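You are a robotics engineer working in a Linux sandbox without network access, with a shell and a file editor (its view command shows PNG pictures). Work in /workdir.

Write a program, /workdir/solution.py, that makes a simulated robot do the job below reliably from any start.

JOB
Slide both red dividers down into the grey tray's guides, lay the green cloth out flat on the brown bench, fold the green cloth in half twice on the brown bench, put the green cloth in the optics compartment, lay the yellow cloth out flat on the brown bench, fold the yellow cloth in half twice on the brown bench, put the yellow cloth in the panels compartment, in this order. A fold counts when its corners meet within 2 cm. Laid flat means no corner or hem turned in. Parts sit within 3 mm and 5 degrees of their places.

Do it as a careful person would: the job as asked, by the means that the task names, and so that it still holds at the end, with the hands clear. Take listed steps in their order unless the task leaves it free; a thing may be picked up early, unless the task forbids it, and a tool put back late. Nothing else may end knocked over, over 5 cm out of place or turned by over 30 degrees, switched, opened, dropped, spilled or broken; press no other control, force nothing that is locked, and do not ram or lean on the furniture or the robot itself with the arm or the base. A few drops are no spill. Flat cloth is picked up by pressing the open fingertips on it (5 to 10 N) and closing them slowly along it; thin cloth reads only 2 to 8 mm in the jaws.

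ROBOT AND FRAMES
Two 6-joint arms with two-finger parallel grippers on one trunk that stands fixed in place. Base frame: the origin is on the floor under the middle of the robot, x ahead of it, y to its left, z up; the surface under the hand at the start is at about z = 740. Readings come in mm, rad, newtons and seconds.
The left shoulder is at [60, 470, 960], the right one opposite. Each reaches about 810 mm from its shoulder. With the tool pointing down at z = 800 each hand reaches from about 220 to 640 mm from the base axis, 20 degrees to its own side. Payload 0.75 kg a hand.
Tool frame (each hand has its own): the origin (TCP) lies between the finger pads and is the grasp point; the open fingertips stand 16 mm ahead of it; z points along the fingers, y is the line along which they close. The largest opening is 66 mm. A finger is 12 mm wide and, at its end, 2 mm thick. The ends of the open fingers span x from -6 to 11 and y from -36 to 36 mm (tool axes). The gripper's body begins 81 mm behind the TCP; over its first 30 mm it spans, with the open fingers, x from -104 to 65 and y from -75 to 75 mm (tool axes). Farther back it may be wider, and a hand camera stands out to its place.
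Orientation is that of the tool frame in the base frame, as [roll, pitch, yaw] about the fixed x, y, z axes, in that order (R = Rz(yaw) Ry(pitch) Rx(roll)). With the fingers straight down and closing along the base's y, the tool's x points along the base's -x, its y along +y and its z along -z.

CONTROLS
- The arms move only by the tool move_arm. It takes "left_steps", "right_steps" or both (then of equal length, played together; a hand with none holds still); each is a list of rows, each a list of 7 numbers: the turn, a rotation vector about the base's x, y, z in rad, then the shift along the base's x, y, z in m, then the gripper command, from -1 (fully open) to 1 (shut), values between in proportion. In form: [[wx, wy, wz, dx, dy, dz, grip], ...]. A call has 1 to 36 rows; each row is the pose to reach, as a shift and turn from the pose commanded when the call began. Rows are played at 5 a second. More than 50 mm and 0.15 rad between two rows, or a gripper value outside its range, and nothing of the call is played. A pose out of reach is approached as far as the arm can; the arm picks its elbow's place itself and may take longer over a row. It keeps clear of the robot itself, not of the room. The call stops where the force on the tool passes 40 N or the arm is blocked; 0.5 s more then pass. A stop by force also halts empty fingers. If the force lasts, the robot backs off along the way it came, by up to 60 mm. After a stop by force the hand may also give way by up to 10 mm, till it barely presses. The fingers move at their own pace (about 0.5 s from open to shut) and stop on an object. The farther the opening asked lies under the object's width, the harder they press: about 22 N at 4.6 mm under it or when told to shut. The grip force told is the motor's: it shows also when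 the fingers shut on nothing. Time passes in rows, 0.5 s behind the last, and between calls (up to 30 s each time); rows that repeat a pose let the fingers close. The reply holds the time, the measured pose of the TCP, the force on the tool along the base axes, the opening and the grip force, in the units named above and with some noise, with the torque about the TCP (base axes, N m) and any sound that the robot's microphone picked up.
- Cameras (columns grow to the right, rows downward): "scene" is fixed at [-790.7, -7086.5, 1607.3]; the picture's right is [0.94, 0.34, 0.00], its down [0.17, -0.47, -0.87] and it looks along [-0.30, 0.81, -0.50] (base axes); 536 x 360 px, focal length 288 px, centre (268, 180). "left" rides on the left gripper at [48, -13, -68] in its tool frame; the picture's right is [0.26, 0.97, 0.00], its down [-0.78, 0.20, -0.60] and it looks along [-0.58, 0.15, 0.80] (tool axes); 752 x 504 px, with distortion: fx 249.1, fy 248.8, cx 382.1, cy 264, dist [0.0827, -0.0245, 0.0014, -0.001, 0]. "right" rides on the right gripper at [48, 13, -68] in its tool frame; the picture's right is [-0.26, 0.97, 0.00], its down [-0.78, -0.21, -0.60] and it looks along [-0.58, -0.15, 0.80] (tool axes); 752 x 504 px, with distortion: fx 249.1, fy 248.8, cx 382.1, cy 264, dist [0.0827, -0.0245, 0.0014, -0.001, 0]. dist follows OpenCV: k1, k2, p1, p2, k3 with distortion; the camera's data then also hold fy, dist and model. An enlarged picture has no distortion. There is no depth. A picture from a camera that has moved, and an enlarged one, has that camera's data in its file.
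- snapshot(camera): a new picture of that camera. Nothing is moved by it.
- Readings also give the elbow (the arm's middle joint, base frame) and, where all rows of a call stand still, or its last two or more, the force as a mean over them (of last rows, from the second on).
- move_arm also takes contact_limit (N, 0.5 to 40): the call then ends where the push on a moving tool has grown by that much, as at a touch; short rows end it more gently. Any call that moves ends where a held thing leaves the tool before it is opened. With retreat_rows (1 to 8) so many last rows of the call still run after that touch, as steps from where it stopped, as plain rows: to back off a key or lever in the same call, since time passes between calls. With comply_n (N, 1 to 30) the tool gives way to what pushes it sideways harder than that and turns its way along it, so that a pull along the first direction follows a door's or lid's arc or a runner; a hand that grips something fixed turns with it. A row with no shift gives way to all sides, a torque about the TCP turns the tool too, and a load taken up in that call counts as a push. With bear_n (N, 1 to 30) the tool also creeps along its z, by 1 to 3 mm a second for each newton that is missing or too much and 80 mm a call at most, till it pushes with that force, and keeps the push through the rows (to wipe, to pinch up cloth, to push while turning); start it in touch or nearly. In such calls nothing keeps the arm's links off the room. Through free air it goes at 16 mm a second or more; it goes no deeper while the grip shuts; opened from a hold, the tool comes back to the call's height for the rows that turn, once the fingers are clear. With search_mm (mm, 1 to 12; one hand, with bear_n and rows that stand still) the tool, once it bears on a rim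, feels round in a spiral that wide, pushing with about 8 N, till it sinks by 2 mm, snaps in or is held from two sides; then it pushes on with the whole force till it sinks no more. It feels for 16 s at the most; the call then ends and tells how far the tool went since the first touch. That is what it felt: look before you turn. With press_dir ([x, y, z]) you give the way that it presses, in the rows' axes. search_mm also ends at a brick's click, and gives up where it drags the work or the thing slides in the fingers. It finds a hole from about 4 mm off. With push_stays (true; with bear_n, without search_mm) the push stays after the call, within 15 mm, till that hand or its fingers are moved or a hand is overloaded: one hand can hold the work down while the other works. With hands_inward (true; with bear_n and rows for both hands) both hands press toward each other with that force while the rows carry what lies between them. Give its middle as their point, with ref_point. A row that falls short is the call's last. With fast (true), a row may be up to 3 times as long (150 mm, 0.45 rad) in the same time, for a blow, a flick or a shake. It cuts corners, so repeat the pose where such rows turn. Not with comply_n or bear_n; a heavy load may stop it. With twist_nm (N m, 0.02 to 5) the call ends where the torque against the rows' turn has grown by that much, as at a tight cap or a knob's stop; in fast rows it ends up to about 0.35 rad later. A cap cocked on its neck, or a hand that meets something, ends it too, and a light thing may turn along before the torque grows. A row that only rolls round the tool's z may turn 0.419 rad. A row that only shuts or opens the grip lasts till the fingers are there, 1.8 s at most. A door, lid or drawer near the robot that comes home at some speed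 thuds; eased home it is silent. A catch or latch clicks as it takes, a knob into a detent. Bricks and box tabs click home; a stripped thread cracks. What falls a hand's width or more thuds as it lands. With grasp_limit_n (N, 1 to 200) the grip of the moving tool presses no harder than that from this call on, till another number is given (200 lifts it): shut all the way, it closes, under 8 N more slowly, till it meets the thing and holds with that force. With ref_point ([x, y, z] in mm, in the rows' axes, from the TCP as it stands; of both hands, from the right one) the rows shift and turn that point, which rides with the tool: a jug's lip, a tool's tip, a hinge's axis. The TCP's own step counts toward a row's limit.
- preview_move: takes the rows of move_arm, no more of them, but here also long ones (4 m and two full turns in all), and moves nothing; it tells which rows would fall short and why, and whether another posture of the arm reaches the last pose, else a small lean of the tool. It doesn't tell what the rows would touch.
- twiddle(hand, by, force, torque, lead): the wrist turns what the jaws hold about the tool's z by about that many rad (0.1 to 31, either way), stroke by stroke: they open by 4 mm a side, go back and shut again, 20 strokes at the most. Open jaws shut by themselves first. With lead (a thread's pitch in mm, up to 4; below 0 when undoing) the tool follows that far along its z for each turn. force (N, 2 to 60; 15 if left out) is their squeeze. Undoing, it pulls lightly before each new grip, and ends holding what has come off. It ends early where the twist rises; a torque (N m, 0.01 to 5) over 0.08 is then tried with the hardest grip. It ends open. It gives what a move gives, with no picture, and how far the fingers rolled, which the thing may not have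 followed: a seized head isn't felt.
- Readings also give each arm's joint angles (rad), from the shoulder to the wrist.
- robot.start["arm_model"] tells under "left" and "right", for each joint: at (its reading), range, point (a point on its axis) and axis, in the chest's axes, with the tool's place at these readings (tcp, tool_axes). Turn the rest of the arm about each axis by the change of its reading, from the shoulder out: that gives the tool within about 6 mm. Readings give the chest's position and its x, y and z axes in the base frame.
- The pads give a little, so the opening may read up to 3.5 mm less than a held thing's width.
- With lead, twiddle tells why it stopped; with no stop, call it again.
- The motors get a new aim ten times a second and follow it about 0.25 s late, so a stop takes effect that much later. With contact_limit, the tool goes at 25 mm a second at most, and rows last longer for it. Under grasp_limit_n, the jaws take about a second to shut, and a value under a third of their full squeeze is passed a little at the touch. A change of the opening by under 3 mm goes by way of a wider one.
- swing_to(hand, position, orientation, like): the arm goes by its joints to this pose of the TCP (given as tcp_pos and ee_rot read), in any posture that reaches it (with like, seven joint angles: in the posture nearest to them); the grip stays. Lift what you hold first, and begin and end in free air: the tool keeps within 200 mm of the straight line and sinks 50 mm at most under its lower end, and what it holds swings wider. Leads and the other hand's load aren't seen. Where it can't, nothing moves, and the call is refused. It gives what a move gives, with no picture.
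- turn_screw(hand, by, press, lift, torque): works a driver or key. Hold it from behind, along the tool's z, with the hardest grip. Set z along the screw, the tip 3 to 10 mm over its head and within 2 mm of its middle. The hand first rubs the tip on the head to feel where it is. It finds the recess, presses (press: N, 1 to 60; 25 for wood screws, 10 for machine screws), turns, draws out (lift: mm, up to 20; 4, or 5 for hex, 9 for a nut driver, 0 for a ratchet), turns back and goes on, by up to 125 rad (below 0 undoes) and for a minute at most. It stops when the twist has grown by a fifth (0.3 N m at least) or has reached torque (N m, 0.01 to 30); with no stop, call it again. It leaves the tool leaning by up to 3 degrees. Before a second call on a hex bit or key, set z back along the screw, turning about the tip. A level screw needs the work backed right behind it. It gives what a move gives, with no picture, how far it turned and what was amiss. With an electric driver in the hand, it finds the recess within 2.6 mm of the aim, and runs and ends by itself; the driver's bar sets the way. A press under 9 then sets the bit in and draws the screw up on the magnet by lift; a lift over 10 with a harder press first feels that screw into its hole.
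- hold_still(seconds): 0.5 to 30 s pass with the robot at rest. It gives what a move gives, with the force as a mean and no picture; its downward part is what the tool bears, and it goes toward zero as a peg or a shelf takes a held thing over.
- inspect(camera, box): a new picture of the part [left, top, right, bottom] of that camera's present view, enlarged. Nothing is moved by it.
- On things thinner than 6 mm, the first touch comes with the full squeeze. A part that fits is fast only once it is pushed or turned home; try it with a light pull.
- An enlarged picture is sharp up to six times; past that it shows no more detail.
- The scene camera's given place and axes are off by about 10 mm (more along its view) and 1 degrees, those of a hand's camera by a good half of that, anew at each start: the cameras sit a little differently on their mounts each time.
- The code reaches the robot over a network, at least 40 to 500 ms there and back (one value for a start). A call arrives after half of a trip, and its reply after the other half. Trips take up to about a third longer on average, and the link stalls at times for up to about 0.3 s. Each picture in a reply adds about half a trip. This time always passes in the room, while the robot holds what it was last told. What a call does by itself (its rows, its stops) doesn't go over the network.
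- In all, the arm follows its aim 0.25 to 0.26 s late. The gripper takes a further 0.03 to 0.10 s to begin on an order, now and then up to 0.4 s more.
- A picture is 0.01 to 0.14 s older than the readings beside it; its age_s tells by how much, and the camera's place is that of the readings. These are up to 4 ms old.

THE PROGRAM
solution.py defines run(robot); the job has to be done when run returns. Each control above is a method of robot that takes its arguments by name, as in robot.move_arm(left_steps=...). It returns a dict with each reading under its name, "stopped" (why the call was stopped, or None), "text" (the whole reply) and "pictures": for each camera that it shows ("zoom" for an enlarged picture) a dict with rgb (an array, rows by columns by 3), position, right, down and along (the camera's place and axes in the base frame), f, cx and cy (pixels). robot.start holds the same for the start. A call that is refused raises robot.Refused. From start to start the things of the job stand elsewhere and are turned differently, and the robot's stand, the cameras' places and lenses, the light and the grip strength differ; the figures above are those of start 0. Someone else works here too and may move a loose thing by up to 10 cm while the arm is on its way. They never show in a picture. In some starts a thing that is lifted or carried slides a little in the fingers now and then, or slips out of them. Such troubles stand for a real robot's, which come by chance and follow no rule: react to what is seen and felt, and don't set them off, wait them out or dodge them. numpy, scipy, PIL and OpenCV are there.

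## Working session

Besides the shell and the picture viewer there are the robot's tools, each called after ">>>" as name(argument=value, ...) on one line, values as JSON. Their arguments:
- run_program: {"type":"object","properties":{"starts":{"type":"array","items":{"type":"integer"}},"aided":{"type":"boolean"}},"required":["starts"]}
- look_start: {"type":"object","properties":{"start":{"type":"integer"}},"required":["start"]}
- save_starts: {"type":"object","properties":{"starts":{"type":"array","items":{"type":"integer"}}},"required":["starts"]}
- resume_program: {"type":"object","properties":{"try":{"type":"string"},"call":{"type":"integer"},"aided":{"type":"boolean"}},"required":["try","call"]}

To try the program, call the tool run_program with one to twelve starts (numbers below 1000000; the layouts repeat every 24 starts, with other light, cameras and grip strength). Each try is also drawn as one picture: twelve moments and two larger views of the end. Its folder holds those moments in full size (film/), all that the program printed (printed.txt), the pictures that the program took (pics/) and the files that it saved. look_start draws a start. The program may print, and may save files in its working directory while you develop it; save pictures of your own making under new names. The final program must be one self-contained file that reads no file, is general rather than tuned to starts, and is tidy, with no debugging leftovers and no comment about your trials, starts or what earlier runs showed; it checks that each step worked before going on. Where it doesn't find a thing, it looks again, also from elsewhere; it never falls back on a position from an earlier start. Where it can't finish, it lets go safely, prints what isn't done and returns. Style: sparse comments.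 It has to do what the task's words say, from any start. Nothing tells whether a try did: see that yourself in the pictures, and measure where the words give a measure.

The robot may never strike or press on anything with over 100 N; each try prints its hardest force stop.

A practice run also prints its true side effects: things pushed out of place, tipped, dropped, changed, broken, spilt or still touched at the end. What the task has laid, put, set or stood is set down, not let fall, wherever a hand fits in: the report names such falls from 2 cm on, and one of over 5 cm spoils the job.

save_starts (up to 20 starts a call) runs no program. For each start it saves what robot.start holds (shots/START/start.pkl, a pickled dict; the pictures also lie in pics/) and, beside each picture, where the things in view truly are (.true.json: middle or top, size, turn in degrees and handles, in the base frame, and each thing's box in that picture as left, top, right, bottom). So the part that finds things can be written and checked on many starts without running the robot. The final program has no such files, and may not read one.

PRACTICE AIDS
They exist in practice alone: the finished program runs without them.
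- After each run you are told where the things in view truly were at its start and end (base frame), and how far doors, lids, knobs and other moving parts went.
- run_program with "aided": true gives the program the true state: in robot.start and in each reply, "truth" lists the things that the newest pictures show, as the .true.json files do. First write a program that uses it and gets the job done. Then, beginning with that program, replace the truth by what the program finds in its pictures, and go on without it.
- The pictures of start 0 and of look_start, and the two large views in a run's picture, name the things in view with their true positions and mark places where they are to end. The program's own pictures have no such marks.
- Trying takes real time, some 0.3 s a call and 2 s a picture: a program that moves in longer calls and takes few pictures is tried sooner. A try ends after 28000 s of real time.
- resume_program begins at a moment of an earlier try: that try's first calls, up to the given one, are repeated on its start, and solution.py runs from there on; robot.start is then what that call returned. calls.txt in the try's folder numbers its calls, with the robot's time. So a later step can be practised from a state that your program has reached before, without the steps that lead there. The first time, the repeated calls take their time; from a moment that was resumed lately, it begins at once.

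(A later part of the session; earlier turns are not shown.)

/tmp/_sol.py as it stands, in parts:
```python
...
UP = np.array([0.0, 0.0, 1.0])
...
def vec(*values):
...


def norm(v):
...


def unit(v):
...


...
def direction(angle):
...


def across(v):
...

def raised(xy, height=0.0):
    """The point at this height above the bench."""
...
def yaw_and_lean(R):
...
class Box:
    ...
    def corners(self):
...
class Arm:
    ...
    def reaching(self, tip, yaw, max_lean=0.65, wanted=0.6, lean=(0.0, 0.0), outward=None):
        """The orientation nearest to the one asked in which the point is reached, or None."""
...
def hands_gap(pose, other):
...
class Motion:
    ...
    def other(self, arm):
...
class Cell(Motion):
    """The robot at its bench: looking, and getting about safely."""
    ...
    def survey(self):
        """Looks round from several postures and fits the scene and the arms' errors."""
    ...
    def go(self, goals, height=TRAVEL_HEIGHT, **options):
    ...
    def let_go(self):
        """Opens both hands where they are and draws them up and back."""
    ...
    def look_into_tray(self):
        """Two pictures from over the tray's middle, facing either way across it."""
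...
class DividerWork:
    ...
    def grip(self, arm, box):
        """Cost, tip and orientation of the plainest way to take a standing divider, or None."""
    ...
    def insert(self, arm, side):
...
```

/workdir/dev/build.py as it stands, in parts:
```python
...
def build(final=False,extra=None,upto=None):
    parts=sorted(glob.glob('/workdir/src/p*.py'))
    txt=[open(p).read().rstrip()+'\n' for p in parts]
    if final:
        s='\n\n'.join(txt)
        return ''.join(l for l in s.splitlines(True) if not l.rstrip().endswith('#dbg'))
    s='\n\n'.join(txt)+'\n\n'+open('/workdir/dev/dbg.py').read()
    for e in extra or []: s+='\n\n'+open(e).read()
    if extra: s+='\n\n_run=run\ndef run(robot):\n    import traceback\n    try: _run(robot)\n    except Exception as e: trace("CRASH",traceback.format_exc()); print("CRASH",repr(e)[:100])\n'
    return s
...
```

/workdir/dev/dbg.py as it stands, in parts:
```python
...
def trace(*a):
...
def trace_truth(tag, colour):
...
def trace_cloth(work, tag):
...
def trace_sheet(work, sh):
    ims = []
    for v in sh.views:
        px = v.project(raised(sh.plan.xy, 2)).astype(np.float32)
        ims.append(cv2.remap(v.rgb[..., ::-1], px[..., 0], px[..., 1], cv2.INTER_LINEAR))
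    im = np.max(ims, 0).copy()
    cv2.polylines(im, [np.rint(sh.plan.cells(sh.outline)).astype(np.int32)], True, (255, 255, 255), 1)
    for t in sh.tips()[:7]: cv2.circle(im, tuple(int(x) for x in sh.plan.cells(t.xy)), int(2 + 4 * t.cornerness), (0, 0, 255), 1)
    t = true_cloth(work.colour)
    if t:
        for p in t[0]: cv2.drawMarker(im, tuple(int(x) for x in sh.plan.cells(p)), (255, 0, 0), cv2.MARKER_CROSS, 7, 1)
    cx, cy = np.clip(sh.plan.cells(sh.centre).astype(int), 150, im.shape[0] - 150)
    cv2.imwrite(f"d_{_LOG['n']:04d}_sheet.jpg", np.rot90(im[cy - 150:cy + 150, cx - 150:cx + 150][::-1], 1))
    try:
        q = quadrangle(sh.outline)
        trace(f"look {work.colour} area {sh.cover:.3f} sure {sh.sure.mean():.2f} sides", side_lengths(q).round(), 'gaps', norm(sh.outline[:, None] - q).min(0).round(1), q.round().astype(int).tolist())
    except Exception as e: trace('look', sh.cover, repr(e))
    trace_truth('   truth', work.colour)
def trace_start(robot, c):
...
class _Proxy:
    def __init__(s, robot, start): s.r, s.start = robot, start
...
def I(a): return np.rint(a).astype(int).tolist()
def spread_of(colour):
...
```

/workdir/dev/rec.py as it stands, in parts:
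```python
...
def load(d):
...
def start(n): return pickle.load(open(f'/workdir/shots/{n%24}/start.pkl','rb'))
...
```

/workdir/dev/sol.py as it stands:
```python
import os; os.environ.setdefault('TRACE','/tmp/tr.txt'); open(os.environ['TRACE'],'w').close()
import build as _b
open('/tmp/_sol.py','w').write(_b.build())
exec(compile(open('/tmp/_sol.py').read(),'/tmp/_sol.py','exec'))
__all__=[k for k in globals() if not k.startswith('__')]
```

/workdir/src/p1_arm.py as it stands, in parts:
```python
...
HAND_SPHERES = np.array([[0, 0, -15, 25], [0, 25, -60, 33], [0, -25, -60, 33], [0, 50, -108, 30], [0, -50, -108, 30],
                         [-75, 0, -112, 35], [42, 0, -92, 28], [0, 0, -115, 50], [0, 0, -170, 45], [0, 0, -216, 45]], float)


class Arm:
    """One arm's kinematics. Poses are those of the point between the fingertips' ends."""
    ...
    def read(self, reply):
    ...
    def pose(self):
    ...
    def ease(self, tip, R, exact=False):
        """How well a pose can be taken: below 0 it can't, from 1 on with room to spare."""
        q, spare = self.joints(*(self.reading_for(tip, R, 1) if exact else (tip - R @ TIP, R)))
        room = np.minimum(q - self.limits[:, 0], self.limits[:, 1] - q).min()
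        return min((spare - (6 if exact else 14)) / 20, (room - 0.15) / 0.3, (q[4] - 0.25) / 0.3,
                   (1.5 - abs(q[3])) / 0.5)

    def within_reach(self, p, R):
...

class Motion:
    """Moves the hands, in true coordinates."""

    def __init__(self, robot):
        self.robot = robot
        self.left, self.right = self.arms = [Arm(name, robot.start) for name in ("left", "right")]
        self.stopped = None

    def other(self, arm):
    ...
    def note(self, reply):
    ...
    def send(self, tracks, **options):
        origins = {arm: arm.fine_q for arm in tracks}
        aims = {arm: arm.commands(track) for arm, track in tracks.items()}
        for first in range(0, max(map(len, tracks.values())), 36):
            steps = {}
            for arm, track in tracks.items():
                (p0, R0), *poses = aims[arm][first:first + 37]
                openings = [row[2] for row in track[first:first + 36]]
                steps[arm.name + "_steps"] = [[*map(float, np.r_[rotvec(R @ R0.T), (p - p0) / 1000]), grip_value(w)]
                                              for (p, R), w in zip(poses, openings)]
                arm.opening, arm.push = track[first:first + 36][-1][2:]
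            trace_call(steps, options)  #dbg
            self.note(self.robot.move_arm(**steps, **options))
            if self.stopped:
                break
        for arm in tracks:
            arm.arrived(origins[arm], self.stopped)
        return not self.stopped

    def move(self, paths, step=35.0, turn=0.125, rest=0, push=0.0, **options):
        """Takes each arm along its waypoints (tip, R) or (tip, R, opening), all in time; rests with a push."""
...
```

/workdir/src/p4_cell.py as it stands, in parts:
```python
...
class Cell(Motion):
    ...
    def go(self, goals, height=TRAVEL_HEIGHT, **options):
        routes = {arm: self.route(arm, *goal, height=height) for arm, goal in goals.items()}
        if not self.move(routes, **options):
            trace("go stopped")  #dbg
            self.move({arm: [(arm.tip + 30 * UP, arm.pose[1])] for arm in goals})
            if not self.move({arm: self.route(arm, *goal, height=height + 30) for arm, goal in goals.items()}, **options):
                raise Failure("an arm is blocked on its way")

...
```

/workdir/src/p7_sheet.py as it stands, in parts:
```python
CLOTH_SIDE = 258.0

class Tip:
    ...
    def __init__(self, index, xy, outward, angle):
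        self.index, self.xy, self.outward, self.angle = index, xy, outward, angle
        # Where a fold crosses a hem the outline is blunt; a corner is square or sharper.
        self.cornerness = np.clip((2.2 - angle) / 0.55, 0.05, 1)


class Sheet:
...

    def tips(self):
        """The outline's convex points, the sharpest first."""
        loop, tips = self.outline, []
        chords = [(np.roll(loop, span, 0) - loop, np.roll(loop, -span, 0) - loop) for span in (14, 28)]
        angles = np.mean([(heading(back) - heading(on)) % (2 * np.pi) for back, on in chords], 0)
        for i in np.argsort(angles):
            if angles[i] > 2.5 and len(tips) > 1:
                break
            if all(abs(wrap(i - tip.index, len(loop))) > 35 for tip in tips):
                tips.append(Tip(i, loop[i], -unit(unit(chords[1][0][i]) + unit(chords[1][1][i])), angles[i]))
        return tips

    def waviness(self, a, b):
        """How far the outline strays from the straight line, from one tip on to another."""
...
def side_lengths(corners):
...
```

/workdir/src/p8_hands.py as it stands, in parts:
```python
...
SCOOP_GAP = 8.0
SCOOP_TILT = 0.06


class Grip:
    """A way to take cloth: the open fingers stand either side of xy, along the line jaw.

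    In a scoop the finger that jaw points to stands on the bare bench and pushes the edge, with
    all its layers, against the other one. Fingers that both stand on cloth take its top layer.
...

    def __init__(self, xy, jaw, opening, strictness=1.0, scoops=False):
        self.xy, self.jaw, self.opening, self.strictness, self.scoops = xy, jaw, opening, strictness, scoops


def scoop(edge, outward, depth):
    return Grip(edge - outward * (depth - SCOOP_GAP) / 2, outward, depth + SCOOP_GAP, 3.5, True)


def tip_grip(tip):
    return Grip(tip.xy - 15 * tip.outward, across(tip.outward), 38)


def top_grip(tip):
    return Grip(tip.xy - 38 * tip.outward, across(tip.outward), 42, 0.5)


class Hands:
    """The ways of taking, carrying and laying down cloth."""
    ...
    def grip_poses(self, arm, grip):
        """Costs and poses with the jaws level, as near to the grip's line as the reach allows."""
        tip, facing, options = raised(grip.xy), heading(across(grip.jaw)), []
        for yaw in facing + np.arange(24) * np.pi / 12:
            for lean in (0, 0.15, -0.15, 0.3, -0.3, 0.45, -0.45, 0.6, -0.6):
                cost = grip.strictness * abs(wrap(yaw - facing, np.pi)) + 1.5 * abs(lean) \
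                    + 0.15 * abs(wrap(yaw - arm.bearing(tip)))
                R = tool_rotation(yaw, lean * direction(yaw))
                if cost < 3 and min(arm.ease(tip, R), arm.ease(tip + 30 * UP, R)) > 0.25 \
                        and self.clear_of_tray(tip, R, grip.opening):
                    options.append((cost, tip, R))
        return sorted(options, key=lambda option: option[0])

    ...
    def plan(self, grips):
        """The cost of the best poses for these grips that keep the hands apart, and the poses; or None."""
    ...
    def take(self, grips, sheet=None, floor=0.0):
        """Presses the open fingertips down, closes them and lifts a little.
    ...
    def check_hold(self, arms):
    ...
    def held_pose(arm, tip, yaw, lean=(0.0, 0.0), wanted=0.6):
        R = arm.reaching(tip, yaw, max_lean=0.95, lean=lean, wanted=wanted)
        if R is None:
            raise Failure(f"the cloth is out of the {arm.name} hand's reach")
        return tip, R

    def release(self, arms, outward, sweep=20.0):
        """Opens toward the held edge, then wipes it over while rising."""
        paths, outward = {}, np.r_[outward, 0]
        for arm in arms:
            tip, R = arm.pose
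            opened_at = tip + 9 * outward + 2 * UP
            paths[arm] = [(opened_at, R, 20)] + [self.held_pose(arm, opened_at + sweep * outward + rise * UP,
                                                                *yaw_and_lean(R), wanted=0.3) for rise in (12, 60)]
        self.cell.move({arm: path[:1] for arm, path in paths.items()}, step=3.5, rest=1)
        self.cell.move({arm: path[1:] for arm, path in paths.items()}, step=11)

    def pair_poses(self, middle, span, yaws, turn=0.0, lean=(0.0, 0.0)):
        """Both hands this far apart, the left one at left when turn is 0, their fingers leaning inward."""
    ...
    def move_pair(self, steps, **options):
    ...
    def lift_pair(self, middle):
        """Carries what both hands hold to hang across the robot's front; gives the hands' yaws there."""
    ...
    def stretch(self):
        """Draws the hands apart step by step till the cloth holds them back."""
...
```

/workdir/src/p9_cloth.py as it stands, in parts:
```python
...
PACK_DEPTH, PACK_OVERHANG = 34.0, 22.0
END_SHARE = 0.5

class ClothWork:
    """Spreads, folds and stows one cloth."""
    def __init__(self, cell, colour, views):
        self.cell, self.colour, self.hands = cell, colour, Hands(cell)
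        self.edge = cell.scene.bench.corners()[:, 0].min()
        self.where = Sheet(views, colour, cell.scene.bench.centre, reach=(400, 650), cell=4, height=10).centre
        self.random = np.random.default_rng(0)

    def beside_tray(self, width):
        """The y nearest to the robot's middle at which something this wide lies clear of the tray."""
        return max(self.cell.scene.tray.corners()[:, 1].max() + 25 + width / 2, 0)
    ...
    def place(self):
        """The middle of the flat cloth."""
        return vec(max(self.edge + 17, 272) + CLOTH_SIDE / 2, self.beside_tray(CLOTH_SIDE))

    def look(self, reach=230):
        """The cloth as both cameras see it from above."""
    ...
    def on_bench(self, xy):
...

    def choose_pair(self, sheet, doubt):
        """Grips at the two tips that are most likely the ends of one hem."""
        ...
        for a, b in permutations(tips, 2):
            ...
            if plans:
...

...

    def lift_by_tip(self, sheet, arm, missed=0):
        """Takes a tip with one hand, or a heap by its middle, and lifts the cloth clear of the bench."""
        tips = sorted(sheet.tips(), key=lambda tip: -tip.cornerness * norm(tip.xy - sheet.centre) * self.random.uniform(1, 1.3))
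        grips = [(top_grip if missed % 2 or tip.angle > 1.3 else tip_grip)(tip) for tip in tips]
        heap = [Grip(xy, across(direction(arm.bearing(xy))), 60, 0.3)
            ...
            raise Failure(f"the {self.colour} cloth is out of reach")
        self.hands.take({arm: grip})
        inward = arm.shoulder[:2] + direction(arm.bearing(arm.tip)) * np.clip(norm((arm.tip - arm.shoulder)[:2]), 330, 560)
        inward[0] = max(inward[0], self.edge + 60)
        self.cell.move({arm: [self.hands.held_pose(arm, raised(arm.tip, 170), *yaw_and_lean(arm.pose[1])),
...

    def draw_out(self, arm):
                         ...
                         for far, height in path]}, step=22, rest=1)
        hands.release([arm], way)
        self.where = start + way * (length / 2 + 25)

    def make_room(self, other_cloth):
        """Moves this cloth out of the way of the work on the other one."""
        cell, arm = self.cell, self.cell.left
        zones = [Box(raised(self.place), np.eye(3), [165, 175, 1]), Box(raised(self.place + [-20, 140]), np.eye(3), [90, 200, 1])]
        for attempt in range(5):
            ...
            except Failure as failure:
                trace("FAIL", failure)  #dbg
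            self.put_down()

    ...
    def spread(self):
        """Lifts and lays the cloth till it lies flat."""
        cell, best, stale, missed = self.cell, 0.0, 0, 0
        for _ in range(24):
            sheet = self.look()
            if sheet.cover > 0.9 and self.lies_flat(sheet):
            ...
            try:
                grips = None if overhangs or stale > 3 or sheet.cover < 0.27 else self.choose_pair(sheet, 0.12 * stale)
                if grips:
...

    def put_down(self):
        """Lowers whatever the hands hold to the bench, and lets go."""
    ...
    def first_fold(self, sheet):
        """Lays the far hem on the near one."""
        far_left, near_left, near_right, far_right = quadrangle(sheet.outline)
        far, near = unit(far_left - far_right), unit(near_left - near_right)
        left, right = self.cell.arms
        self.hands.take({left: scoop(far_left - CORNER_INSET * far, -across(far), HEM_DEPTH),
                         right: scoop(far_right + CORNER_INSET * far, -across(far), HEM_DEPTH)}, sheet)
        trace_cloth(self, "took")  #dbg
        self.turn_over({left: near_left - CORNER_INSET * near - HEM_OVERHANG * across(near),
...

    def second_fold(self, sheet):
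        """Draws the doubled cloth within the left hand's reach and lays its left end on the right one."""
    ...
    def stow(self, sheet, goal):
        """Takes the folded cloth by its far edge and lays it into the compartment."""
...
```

View /tmp/a.png

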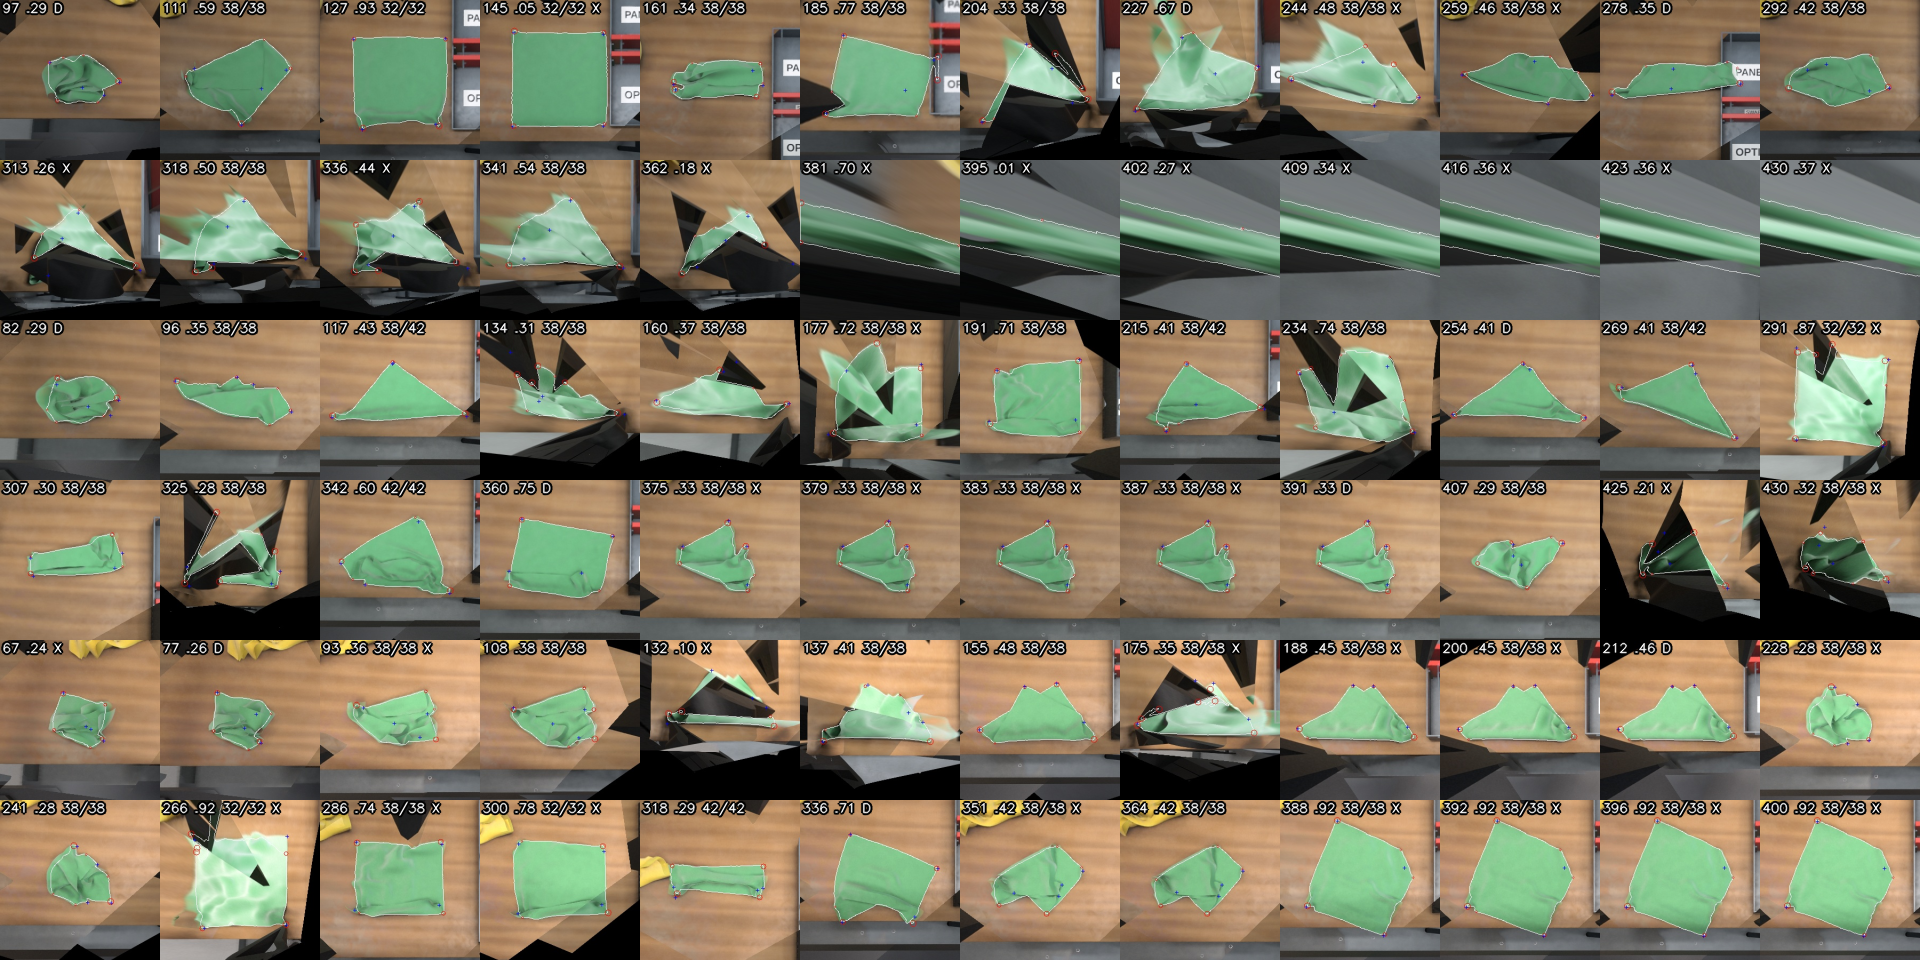

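```bash
cd /workdir; ls runs/033_start2/pics | sed -n 75,90p | tr '\n' ' '; python dev/mont.py 2 750 runs/033_start2/pics/13[89]_zoom.png runs/033_start2/d_0145_sheet.jpg runs/033_start2/pics/146_left.png
```

```text
120_zoom.json 120_zoom.png 121_zoom.json 121_zoom.png 132_right.json 132_right.png 138_zoom.json 138_zoom.png 139_zoom.json 139_zoom.png 146_left.json 146_left.png 152_left.json 152_left.png 156_zoom.json 156_zoom.png 
```

View /tmp/a.png

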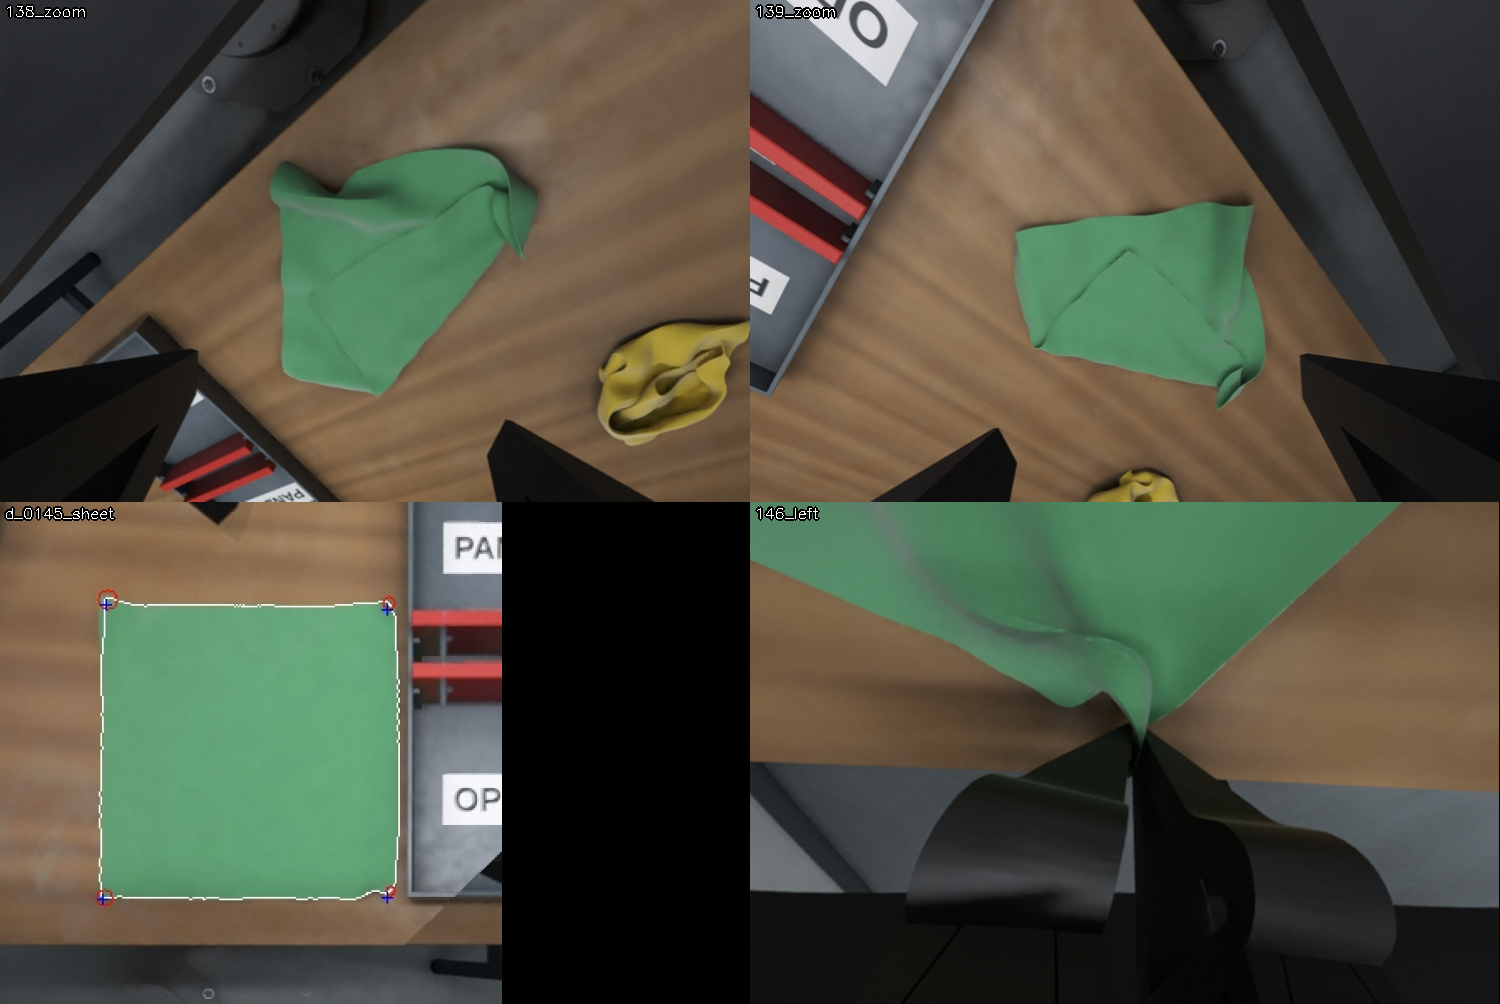

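```bash
cd /workdir; python - <<'EOF'
import re
p='src/p1_arm.py'; s=open(p).read()
s=s.replace('''[0, 0, -170, 45], [0, 0, -216, 45]], float)
''','''[0, 0, -170, 45], [0, 0, -216, 45]], float)
# The robot keeps its hands ahead of its stand, up to this height.
STAND_FRONT, STAND_TOP = 168.0, 900.0
''')
s=s.replace('''        return min((spare - (6 if exact else 14)) / 20, (room - 0.15) / 0.3, (q[4] - 0.25) / 0.3,
                   (1.5 - abs(q[3])) / 0.5)
''','''        return min((spare - (6 if exact else 14)) / 20, (room - 0.15) / 0.3, (q[4] - 0.25) / 0.3,
                   (1.5 - abs(q[3])) / 0.5, stand_gap(tip, R) / 20)
''')
s=s.replace('''class Motion:''','''def stand_gap(tip, R):
    centres, radii = tip + HAND_SPHERES[:-1, :3] @ R.T, HAND_SPHERES[:-1, 3]
    return (np.maximum(centres[:, 0] - STAND_FRONT, centres[:, 2] - STAND_TOP) - radii).min()


class Motion:''')
s=s.replace('''            self.note(self.robot.move_arm(**steps, **options))
            if self.stopped:
''','''            reply = self.robot.move_arm(**steps, **options)
            self.note(reply)
            if "out of reach" in reply["text"] and any(norm(arm.read_p - track[:first + 36][-1][0]) > 20
                                                       for arm, track in tracks.items()):
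                self.stopped = self.stopped or "fell short"
            if self.stopped:
''')
open(p,'w').write(s)
p='src/p4_cell.py'; s=open(p).read()
s=s.replace("self.move({arm: [(arm.tip + 30 * UP, arm.pose[1])] for arm in goals})","self.move({arm: [(arm.tip + [25 * (stand_gap(*arm.pose) < 20), 0, 30], arm.pose[1])] for arm in goals})")
open(p,'w').write(s)
EOF
grep -n "ease(\|reaching(" src/p5*.py src/p6*.py src/p3*.py | cut -c1-170
```

```text
src/p6_insert.py:148:            if arm.ease(tip + 70 * UP, R) > 0 and min(arm.ease(tip + h * UP, R, exact=True) for h in (0, 70)) > 0.2:
src/p6_insert.py:213:            return 6 * min(arm.ease(tip, R), 0.6) - abs(arm.joints(tip - R @ TIP, R)[0][5] - arm.q[5]) / 2
src/p6_insert.py:232:        self.release(arm)
src/p6_insert.py:255:    def release(self, arm):
src/p6_insert.py:273:            if min(arm.ease(*hand_for(self.held, place.moved(UP * h))) for h in (0, CARRY_HEIGHT)) > 0.3 \
src/p6_insert.py:282:        self.release(arm)
```

```bash
cd /workdir; python - <<'EOF'
p='src/p7_sheet.py'; s=open(p).read()
s=s.replace("CLOTH_SIDE = 258.0","CLOTH_SIDE = 262.0")
s=s.replace('''        self.cornerness = np.clip((2.2 - angle) / 0.55, 0.05, 1)
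''','''        self.trust = 0.5 * np.clip((2.2 - angle) / 0.55, 0.1, 1)
''')
s=s.replace('''    def tips(self):
        """The outline's convex points, the sharpest first."""''','''    def tips(self, *first):
        """The outline's convex points: those of the indices given, then the sharpest first."""''')
s=s.replace('''        for i in np.argsort(angles):
            if angles[i] > 2.5 and len(tips) > 1:''','''        for i in [*first, *np.argsort(angles)]:
            if angles[i] > 2.5 and len(tips) > 2:''')
open(p,'w').write(s)

p='src/p8_hands.py'; s=open(p).read()
s=s.replace('''    def __init__(self, xy, jaw, opening, strictness=1.0, scoops=False):
        self.xy, self.jaw, self.opening, self.strictness, self.scoops = xy, jaw, opening, strictness, scoops


def scoop(edge, outward, depth):
    return Grip(edge - outward * (depth - SCOOP_GAP) / 2, outward, depth + SCOOP_GAP, 3.5, True)


def tip_grip(tip):
    return Grip(tip.xy - 15 * tip.outward, across(tip.outward), 38)


def top_grip(tip):
    return Grip(tip.xy - 38 * tip.outward, across(tip.outward), 42, 0.5)
''','''    def __init__(self, xy, jaw, opening, strictness=1.0, scoops=False, facing=(0.0, 0.0), trust=0.0):
        self.xy, self.jaw, self.opening, self.strictness, self.scoops = xy, jaw, opening, strictness, scoops
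        self.facing, self.trust = facing, trust


def scoop(edge, outward, depth, facing=(0.0, 0.0)):
    return Grip(edge - outward * (depth - SCOOP_GAP) / 2, outward, depth + SCOOP_GAP, 3.5, True, facing, 1.0)


def hem_grips(a, b):
    """Scoops at both ends of the hem that runs anticlockwise from a to b, the hands facing each other."""
    along = unit(b - a)
    return [scoop(end + CORNER_INSET * inward, -across(along), HEM_DEPTH, inward) for end, inward in ((a, along), (b, -along))]


def tip_grip(tip):
    return Grip(tip.xy - 15 * tip.outward, across(tip.outward), 38, trust=tip.trust)


def top_grip(tip):
    return Grip(tip.xy - 38 * tip.outward, across(tip.outward), 42, 0.5, trust=tip.trust)
''')
s=s.replace('''SCOOP_TILT = 0.06
''','''SCOOP_TILT = 0.06
CORNER_INSET = 22.0
# How deep a hem, the doubled cloth's end and the folded cloth are scooped, and how far they then stand out of the hand.
HEM_DEPTH, HEM_OVERHANG = 24.0, 13.0
END_DEPTH, END_OVERHANG = 30.0, 20.0
PACK_DEPTH, PACK_OVERHANG = 34.0, 22.0
''')
s=s.replace('''                if cost < 3 and min(''','''                if cost < 3.6 and direction(yaw) @ grip.facing >= 0 and min(''')
s=s.replace('''        R = arm.reaching(tip, yaw, max_lean=0.95, lean=lean, wanted=wanted)
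''','''        lean = min(lean[0], (tip[0] - STAND_FRONT - 94) / 100), lean[1]
        R = arm.reaching(tip, yaw, max_lean=0.95, lean=lean, wanted=wanted)
''')
s=s.replace('''            paths[arm] = [(opened_at, R, 20)] + [self.held_pose(arm, opened_at + sweep * outward + rise * UP,
                                                                *yaw_and_lean(R), wanted=0.3) for rise in (12, 60)]
''','''            paths[arm] = [(*self.held_pose(arm, opened_at + shift, *yaw_and_lean(R), wanted=0.3), 20)
                          for shift in (0, sweep * outward + 12 * UP, sweep * outward + 60 * UP)]
''')
open(p,'w').write(s)

p='src/p9_cloth.py'; s=open(p).read()
s=s[s.index('END_SHARE'):]
s=s.replace('''        self.random = np.random.default_rng(0)
''','''        self.random = np.random.default_rng(0)
        # Where the hands last let go, and how likely it was a corner that they held.
        self.marks = []
''')
s=s.replace("return vec(max(self.edge + 17, 272) + CLOTH_SIDE / 2","return vec(max(self.edge + 13, 280) + CLOTH_SIDE / 2")
a=s.index('    def choose_pair'); b=s.index('    def lift_by_tip')
s=s[:a]+'''    def rated_tips(self, sheet):
        """The tips. What hung lowest is a corner, and now lies farthest from where the hands let go."""
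        first = []
        if self.marks:
            offsets = sheet.outline - self.marks[0][0]
            first = [np.argmax(offsets[:, 0] if len(self.marks) > 1 else norm(offsets))]
        tips = sheet.tips(*first)
        for tip in tips:
            tip.held = False
        for xy, trust in self.marks:
            tip = min(tips, key=lambda tip: norm(tip.xy - xy))
            if norm(tip.xy - xy) < 60:
                tip.trust, tip.held = max(0.8 * trust, 0.25) * np.interp(tip.angle, [1.8, 2.4], [1, 0.4]), True
        if first:
            tips[0].trust = np.interp(tips[0].angle, [1.9, 2.5], [1, 0.5])
        return [tip for tip in tips if sheet.sure[tip.index]][:7]

    def choose_pair(self, sheet, doubt):
        """Grips at the two tips that are most likely the ends of one hem."""
        options, doubled = [], sheet.cover < 0.7
        for a, b in permutations(self.rated_tips(sheet), 2):
            length, stray = norm(b.xy - a.xy), sheet.waviness(a, b)
            # A square corner of a doubled cloth may be two corners.
            grips = [(top_grip if doubled and tip.angle > 1.25 and not tip.held else tip_grip)(tip) for tip in (a, b)]
            worth = a.trust * b.trust * np.interp(length, [120, 200, 245, 280, 310], [0, 0.7, 1, 1, 0.6])
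            if a.held and b.held:
                worth *= 0.3 if doubled else 0.8
            if stray < 14 and abs(length - CLOTH_SIDE) < 22 and max(a.angle, b.angle) < 2:
                worth = max(worth, 0.5) * (3 - (stray + abs(length - CLOTH_SIDE)) / 20)
                if min(a.angle, b.angle) > 1.2 and not doubled:
                    options.append((2 * worth, hem_grips(a.xy, b.xy)))
            options.append((worth, grips))
        options = [(worth * np.exp(doubt * self.random.normal()), grips) for worth, grips in options
                   if worth > 0 and all(self.on_bench(grip.xy) for grip in grips)]
        for worth, grips in sorted(options, key=lambda option: -option[0])[:10]:
            choices = [dict(zip(self.cell.arms, order)) for order in (grips, grips[::-1])
                       if unit(order[0].xy - order[1].xy)[1] > -0.35]
            plans = [(plan[0], choice) for choice in choices for plan in [self.hands.plan(choice)] if plan]
            if plans:
                trace("pair", worth, [(g.xy.round().tolist(), g.opening, round(float(g.trust), 2)) for g in grips])  #dbg
                return min(plans, key=lambda plan: plan[0])[1]
        return None

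    def lay(self, grips, sheet):
        """Lifts the cloth with both hands, lets its low end touch far out, and draws it toward the robot."""
        cell, hands = self.cell, self.hands
        by_hem = grips[cell.left].scoops
        hands.take(grips, sheet if by_hem else None)
        trace_cloth(self, "took")  #dbg
        self.marks = []
        near, far = self.place[0] - CLOTH_SIDE / 2 + HEM_OVERHANG + 12 * (not by_hem), 635
        yaws = hands.lift_pair(raised((far - 90, self.place[1]), CLOTH_SIDE + 5))
        hands.check_hold(grips)
        if by_hem:
            yaws = {arm: -arm.side * np.pi / 2 for arm in yaws}
        else:
            hands.stretch()
            hands.check_hold(grips)
        span = norm(cell.left.tip - cell.right.tip)
        y = self.beside_tray(span + 2 * CORNER_INSET)
        way = [(far, CLOTH_SIDE + 5, 0.3), (far - 35, 222, 0.3), (far - 75, 130, 0.3), (far - 135, 55, 0.5), (far - 205, 25, 0.6),
               (near + 25, 14, 0.6), (near, 10, 0.6)]
        way = lay_variant(self, way, far, near)  #dbg
        steps = [hands.pair_poses(raised((x, y), height), span, yaws, lean=(lean, 0)) for x, height, lean in way]
        hands.move_pair(steps, step=LAY_STEP, rest=1)
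        trace_cloth(self, "laid")  #dbg
        self.marks = [(arm.tip[:2], grips[arm].trust) for arm in cell.arms]
        self.where = vec(self.place[0], y)
        hands.release(cell.arms, vec(-1, 0), 12)

'''+s[b:]
s=s.replace('''        tips = sorted(sheet.tips(), key=lambda tip: -tip.cornerness * norm(tip.xy - sheet.centre) * self.random.uniform(1, 1.3))
''','''        tips = sorted(self.rated_tips(sheet), key=lambda tip: -tip.trust * norm(tip.xy - sheet.centre) * self.random.uniform(1, 1.3))
''')
s=s.replace('''        self.hands.take({arm: grip})
        inward =''','''        self.hands.take({arm: grip})
        self.marks = []
        inward =''')
s=s.replace('''        hands.release([arm], way)
        self.where = start + way * (length / 2 + 25)
''','''        self.marks = [(arm.tip[:2], 0.6)]
        self.where = start + way * (length / 2 + 25)
        hands.release([arm], way)
''')
s=s.replace("Box(raised(self.place), np.eye(3), [165, 175, 1])","Box(raised(self.place + [45, 0]), np.eye(3), [210, 175, 1])")
s=s.replace('''        return sheet.cover > 0.955 and np.abs(side_lengths(corners) - CLOTH_SIDE).max() < 10 and gaps.max() < 7 \\
            and norm(sheet.centre - self.place) < 25
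''','''        return sheet.cover > 0.96 and np.abs(side_lengths(corners) - CLOTH_SIDE).max() < 10 and gaps.max() < 11 \\
            and norm(sheet.centre - self.place) < 25
''')
s=s.replace('''        for _ in range(24):
            sheet = self.look()''','''        for _ in range(MOST_LAYS):
            sheet = self.look()''')
s=s.replace("self.choose_pair(sheet, 0.12 * stale)","self.choose_pair(sheet, 0.1 * stale + 0.3 * missed)")
s=s.replace("overhangs or stale > 3 or sheet.cover < 0.27","overhangs or sheet.cover < 0.7 and stale > 4 or sheet.cover < 0.33 and not self.marks")
s=s.replace('''                trace("FAIL", failure)  #dbg''','''                trace_failure(failure)  #dbg''')
s=s.replace('''        self.hands.take({left: scoop(far_left - CORNER_INSET * far, -across(far), HEM_DEPTH),
                         right: scoop(far_right + CORNER_INSET * far, -across(far), HEM_DEPTH)}, sheet)
''','''        self.hands.take(dict(zip((right, left), hem_grips(far_right, far_left))), sheet)
''')
s=s.replace("far, near = unit(far_left - far_right), unit(near_left - near_right)","near = unit(near_left - near_right)")
s="MOST_LAYS = 24\nLAY_STEP = 20\n"+s
open(p,'w').write(s)

p='dev/dbg.py'; s=open(p).read()
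s=s.replace("int(2 + 4 * t.cornerness)","int(2 + 8 * t.trust)")
s+='''
def trace_failure(f):
    import traceback
    trace("FAIL", f, '<', ' '.join(f"{x.name}" for x in traceback.extract_tb(f.__traceback__)[1:]))
def lay_variant(work, way, far, near): return way
'''
open(p,'w').write(s)
EOF
cat > dev/x12.py <<'EOF'
MOST_LAYS=12
def run(robot):
    c=Cell(robot); views=c.survey(); trace_start(robot,c)
    views=[views[i] for i in (0,1,8,9,14,15,16,17)]
    DividerWork(c,views).run()
    c.let_go()
    g,y=ClothWork(c,'green',views),ClothWork(c,'yellow',views)
    y.make_room(g.where)
    for k,w in enumerate((g,y)):
        sheet=w.spread(); trace('RES flat',spread_of(w.colour))
        try:
            w.first_fold(sheet); sheet=w.look(190); trace('RES F1',spread_of(w.colour))
            w.second_fold(sheet); sheet=w.look(150); trace('RES F2',spread_of(w.colour))
            t=c.scene.tray; goal=sorted([t.centre[:2]+s*112*t.R[:2,0] for s in (1,-1)],key=lambda p:p[0])[k]
            w.stow(sheet,goal); c.look_into_tray(); trace('RES stow',spread_of(w.colour)); trace_truth('END '+str(I(goal)),w.colour)
        except Failure as f: trace('RES FAIL',f); trace_failure(f); w.put_down(); return
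    c.let_go()
EOF
python dev/build.py dev/x12.py
cat > /tmp/t.py <<'EOF'
import sys; sys.path.insert(0,'/workdir/dev')
from sol import *
import pickle
class Rb: pass
rb=Rb(); rb.start=pickle.load(open('/workdir/shots/2/start.pkl','rb'))
c=Cell(rb); h=Hands(c)
for y,near in ((0,293),(38,293),(0,311),(60,305)):
  for span,yaws in ((218,(-1.57,1.57)),(240,(-1.57,1.57)),(240,(0,0)),(240,(-2.4,2.4)),(240,(.9,-.9)),(350,(0,0)),(350,(-1.57,1.57)),(160,(-.8,.8))):
    far=635; out=[]
    for x,ht,lean in [(far, CLOTH_SIDE + 5, 0.3), (far - 35, 222, 0.3), (far - 75, 130, 0.3), (far - 135, 55, 0.5), (far - 205, 25, 0.6),(near + 25, 14, 0.6), (near, 10, 0.6),(near-21,22,0.6)]:
        try:
            P=h.pair_poses(raised((x,y),ht),span,dict(zip(c.arms,yaws)),lean=(lean,0))
            out.append(f"{yaw_and_lean(P[c.right][1])[1].round(1)} g{hands_gap(*P.values()):.0f}")
        except Failure as f: out.append('X')
    print(y,span,yaws,*out)
EOF
python /tmp/t.py
```

```text
built 2048 lines
0 218 (-1.57, 1.57) [0.6 0.4] g98 [0.4 0.3] g75 [0.3 0.2] g55 [0.5 0.2] g46 [0.5 0.1] g28 [0.5 0.2] g34 [0.2 0.1] g24 [0.1 0.2] g45
0 240 (-1.57, 1.57) [0.6 0.4] g109 [0.4 0.3] g86 [0.3 0.2] g67 [0.5 0.2] g58 [0.5 0.1] g42 [0.5 0.1] g47 [0.3 0.1] g47 [0.1 0.2] g67
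0 240 (0, 0) [0.6 0.4] g163 [0.4 0.3] g142 [0.3 0.2] g124 [0.5 0.2] g116 [0.5 0.1] g101 [0.5 0.1] g105 [0.3 0.1] g106 [0.1 0.2] g125
0 240 (-2.4, 2.4) [0.6 0.4] g142 [0.4 0.3] g126 [0.3 0.2] g111 [0.5 0.2] g102 [0.5 0.1] g87 [0.5 0.1] g84 [0.2 0. ] g76 [-0.  0.] g75
0 240 (0.9, -0.9) [0.6 0.4] g182 [0.4 0.3] g167 [0.3 0.2] g154 [0.5 0.2] g147 [0.5 0.1] g134 [0.4 0. ] g125 [0.3 0.1] g139 [0.1 0.2] g155
0 350 (0, 0) [0.5 0.3] g259 [0.3 0.2] g234 [0.3 0.2] g234 [0.4 0.1] g221 [0.4 0. ] g199 [0.4 0. ] g192 [0.2 0. ] g199 [0.1 0.2] g226
0 350 (-1.57, 1.57) [0.5 0.3] g203 [0.3 0.2] g177 [0.3 0.2] g177 [0.4 0.1] g163 [0.4 0. ] g140 [0.4 0. ] g141 [0.2 0. ] g140 [0.1 0.2] g167
0 160 (-0.8, 0.8) [0.6 0.6] g126 [0.4 0.5] g108 [0.3 0.4] g92 [0.4 0.3] g66 [0.4 0.2] g36 [0.4 0.2] g28 [0.2 0.2] g24 [0.  0.3] g54
38 218 (-1.57, 1.57) [0.7 0.5] g100 [0.5 0.4] g77 [0.3 0.2] g55 [0.5 0.2] g47 [0.5 0.2] g26 [0.5 0.2] g30 [0.3 0.2] g25 [0.1 0.2] g50
38 240 (-1.57, 1.57) [0.7 0.5] g111 [0.5 0.3] g88 [0.3 0.2] g67 [0.5 0.2] g62 [0.6 0.2] g47 [0.5 0.2] g43 [0.3 0.2] g48 [0.1 0.2] g62
38 240 (0, 0) [0.7 0.5] g164 [0.5 0.3] g144 [0.3 0.2] g124 [0.5 0.2] g120 [0.6 0.2] g105 [0.5 0.2] g102 [0.3 0.2] g106 [0.1 0.2] g120
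38 240 (-2.4, 2.4) [0.7 0.5] g143 [0.5 0.3] g125 [0.3 0.2] g111 [0.5 0.2] g103 [0.6 0.2] g92 [0.5 0.1] g81 [0.2 0. ] g76 [0. 0.] g75
38 240 (0.9, -0.9) [0.7 0.5] g182 [0.5 0.3] g168 [0.3 0.2] g154 [0.5 0.2] g147 [0.6 0.2] g138 [0.4 0. ] g122 [0.3 0.2] g139 [0.1 0.2] g152
38 350 (0, 0) [0.6 0.4] g257 [0.4 0.3] g240 [0.3 0.2] g234 [0.5 0.2] g222 [0.5 0.1] g204 [0.5 0.1] g198 [0.2 0.1] g200 [0.1 0.2] g221
38 350 (-1.57, 1.57) [0.6 0.4] g202 [0.4 0.3] g183 [0.3 0.2] g177 [0.5 0.2] g164 [0.5 0.1] g145 [0.5 0.1] g143 [0.2 0.1] g141 [0.1 0.2] g163
38 160 (-0.8, 0.8) [0.6 0.7] g125 [0.5 0.6] g113 [0.3 0.4] g92 [0.4 0.4] g67 [0.4 0.2] g41 [0.4 0.2] g34 [0.2 0.2] g30 [0.1 0.3] g55
0 218 (-1.57, 1.57) [0.6 0.4] g98 [0.4 0.3] g75 [0.3 0.2] g55 [0.5 0.2] g46 [0.5 0.1] g28 [0.5 0.2] g34 [0.4 0.1] g24 [0.2 0.2] g34
0 240 (-1.57, 1.57) [0.6 0.4] g109 [0.4 0.3] g86 [0.3 0.2] g67 [0.5 0.2] g58 [0.5 0.1] g42 [0.5 0.1] g47 [0.4 0.1] g47 [0.2 0.1] g47
0 240 (0, 0) [0.6 0.4] g163 [0.4 0.3] g142 [0.3 0.2] g124 [0.5 0.2] g116 [0.5 0.1] g101 [0.5 0.1] g106 [0.4 0.1] g97 [0.2 0.1] g106
0 240 (-2.4, 2.4) [0.6 0.4] g142 [0.4 0.3] g126 [0.3 0.2] g111 [0.5 0.2] g102 [0.5 0.1] g87 [0.5 0.1] g92 [0.4 0.1] g84 [0.2 0. ] g76
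0 240 (0.9, -0.9) [0.6 0.4] g182 [0.4 0.3] g167 [0.3 0.2] g154 [0.5 0.2] g147 [0.5 0.1] g134 [0.5 0. ] g125 [0.4 0.1] g132 [0.2 0.1] g139
0 350 (0, 0) [0.5 0.3] g259 [0.3 0.2] g234 [0.3 0.2] g234 [0.4 0.1] g221 [0.4 0. ] g199 [0.4 0. ] g194 [0.3 0. ] g192 [0.2 0.1] g208
0 350 (-1.57, 1.57) [0.5 0.3] g203 [0.3 0.2] g177 [0.3 0.2] g177 [0.4 0.1] g163 [0.4 0. ] g140 [0.4 0. ] g134 [0.3 0. ] g132 [0.2 0.1] g149
0 160 (-0.8, 0.8) [0.6 0.6] g126 [0.4 0.5] g108 [0.3 0.4] g92 [0.4 0.3] g66 [0.4 0.2] g36 [0.4 0.2] g29 [0.3 0.2] g27 [0.2 0.2] g35
60 218 (-1.57, 1.57) [0.7 0.5] g102 [0.5 0.4] g80 [0.3 0.3] g59 [0.5 0.2] g47 [0.6 0.2] g32 [0.6 0.2] g28 [0.4 0.2] g27 [0.2 0.2] g41
60 240 (-1.57, 1.57) [0.7 0.5] g113 [0.5 0.4] g91 [0.3 0.2] g71 [0.5 0.2] g60 [0.6 0.2] g50 [0.6 0.2] g41 [0.4 0.2] g46 [0.2 0.2] g53
60 240 (0, 0) [0.7 0.5] g167 [0.5 0.4] g146 [0.3 0.2] g128 [0.5 0.2] g117 [0.6 0.2] g107 [0.6 0.2] g99 [0.4 0.2] g104 [0.2 0.2] g112
60 240 (-2.4, 2.4) [0.7 0.5] g145 [0.5 0.4] g130 [0.3 0.2] g114 [0.5 0.2] g103 [0.6 0.2] g93 [0.6 0.2] g86 [0.3 0. ] g73 [0.1 0. ] g76
60 240 (0.9, -0.9) [0.7 0.5] g183 [0.5 0.4] g170 [0.3 0.2] g157 [0.5 0.2] g148 [0.6 0.2] g136 [0.5 0. ] g122 [0.4 0.2] g133 [0.2 0.2] g144
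60 350 (0, 0) [0.6 0.4] g260 [0.4 0.3] g244 [0.3 0.2] g234 [0.5 0.2] g226 [0.5 0.1] g205 [0.5 0.1] g204 [0.4 0.1] g202 [0.2 0.2] g214
60 350 (-1.57, 1.57) [0.6 0.4] g205 [0.4 0.3] g187 [0.3 0.2] g177 [0.5 0.2] g168 [0.5 0.1] g150 [0.5 0.1] g144 [0.4 0.1] g143 [0.2 0.2] g155
60 160 (-0.8, 0.8) X [0.5 0.6] g119 [0.3 0.5] g96 [0.4 0.4] g68 [0.5 0.3] g47 [0.5 0.3] g41 [0.3 0.3] g38 [0.2 0.3] g42
```

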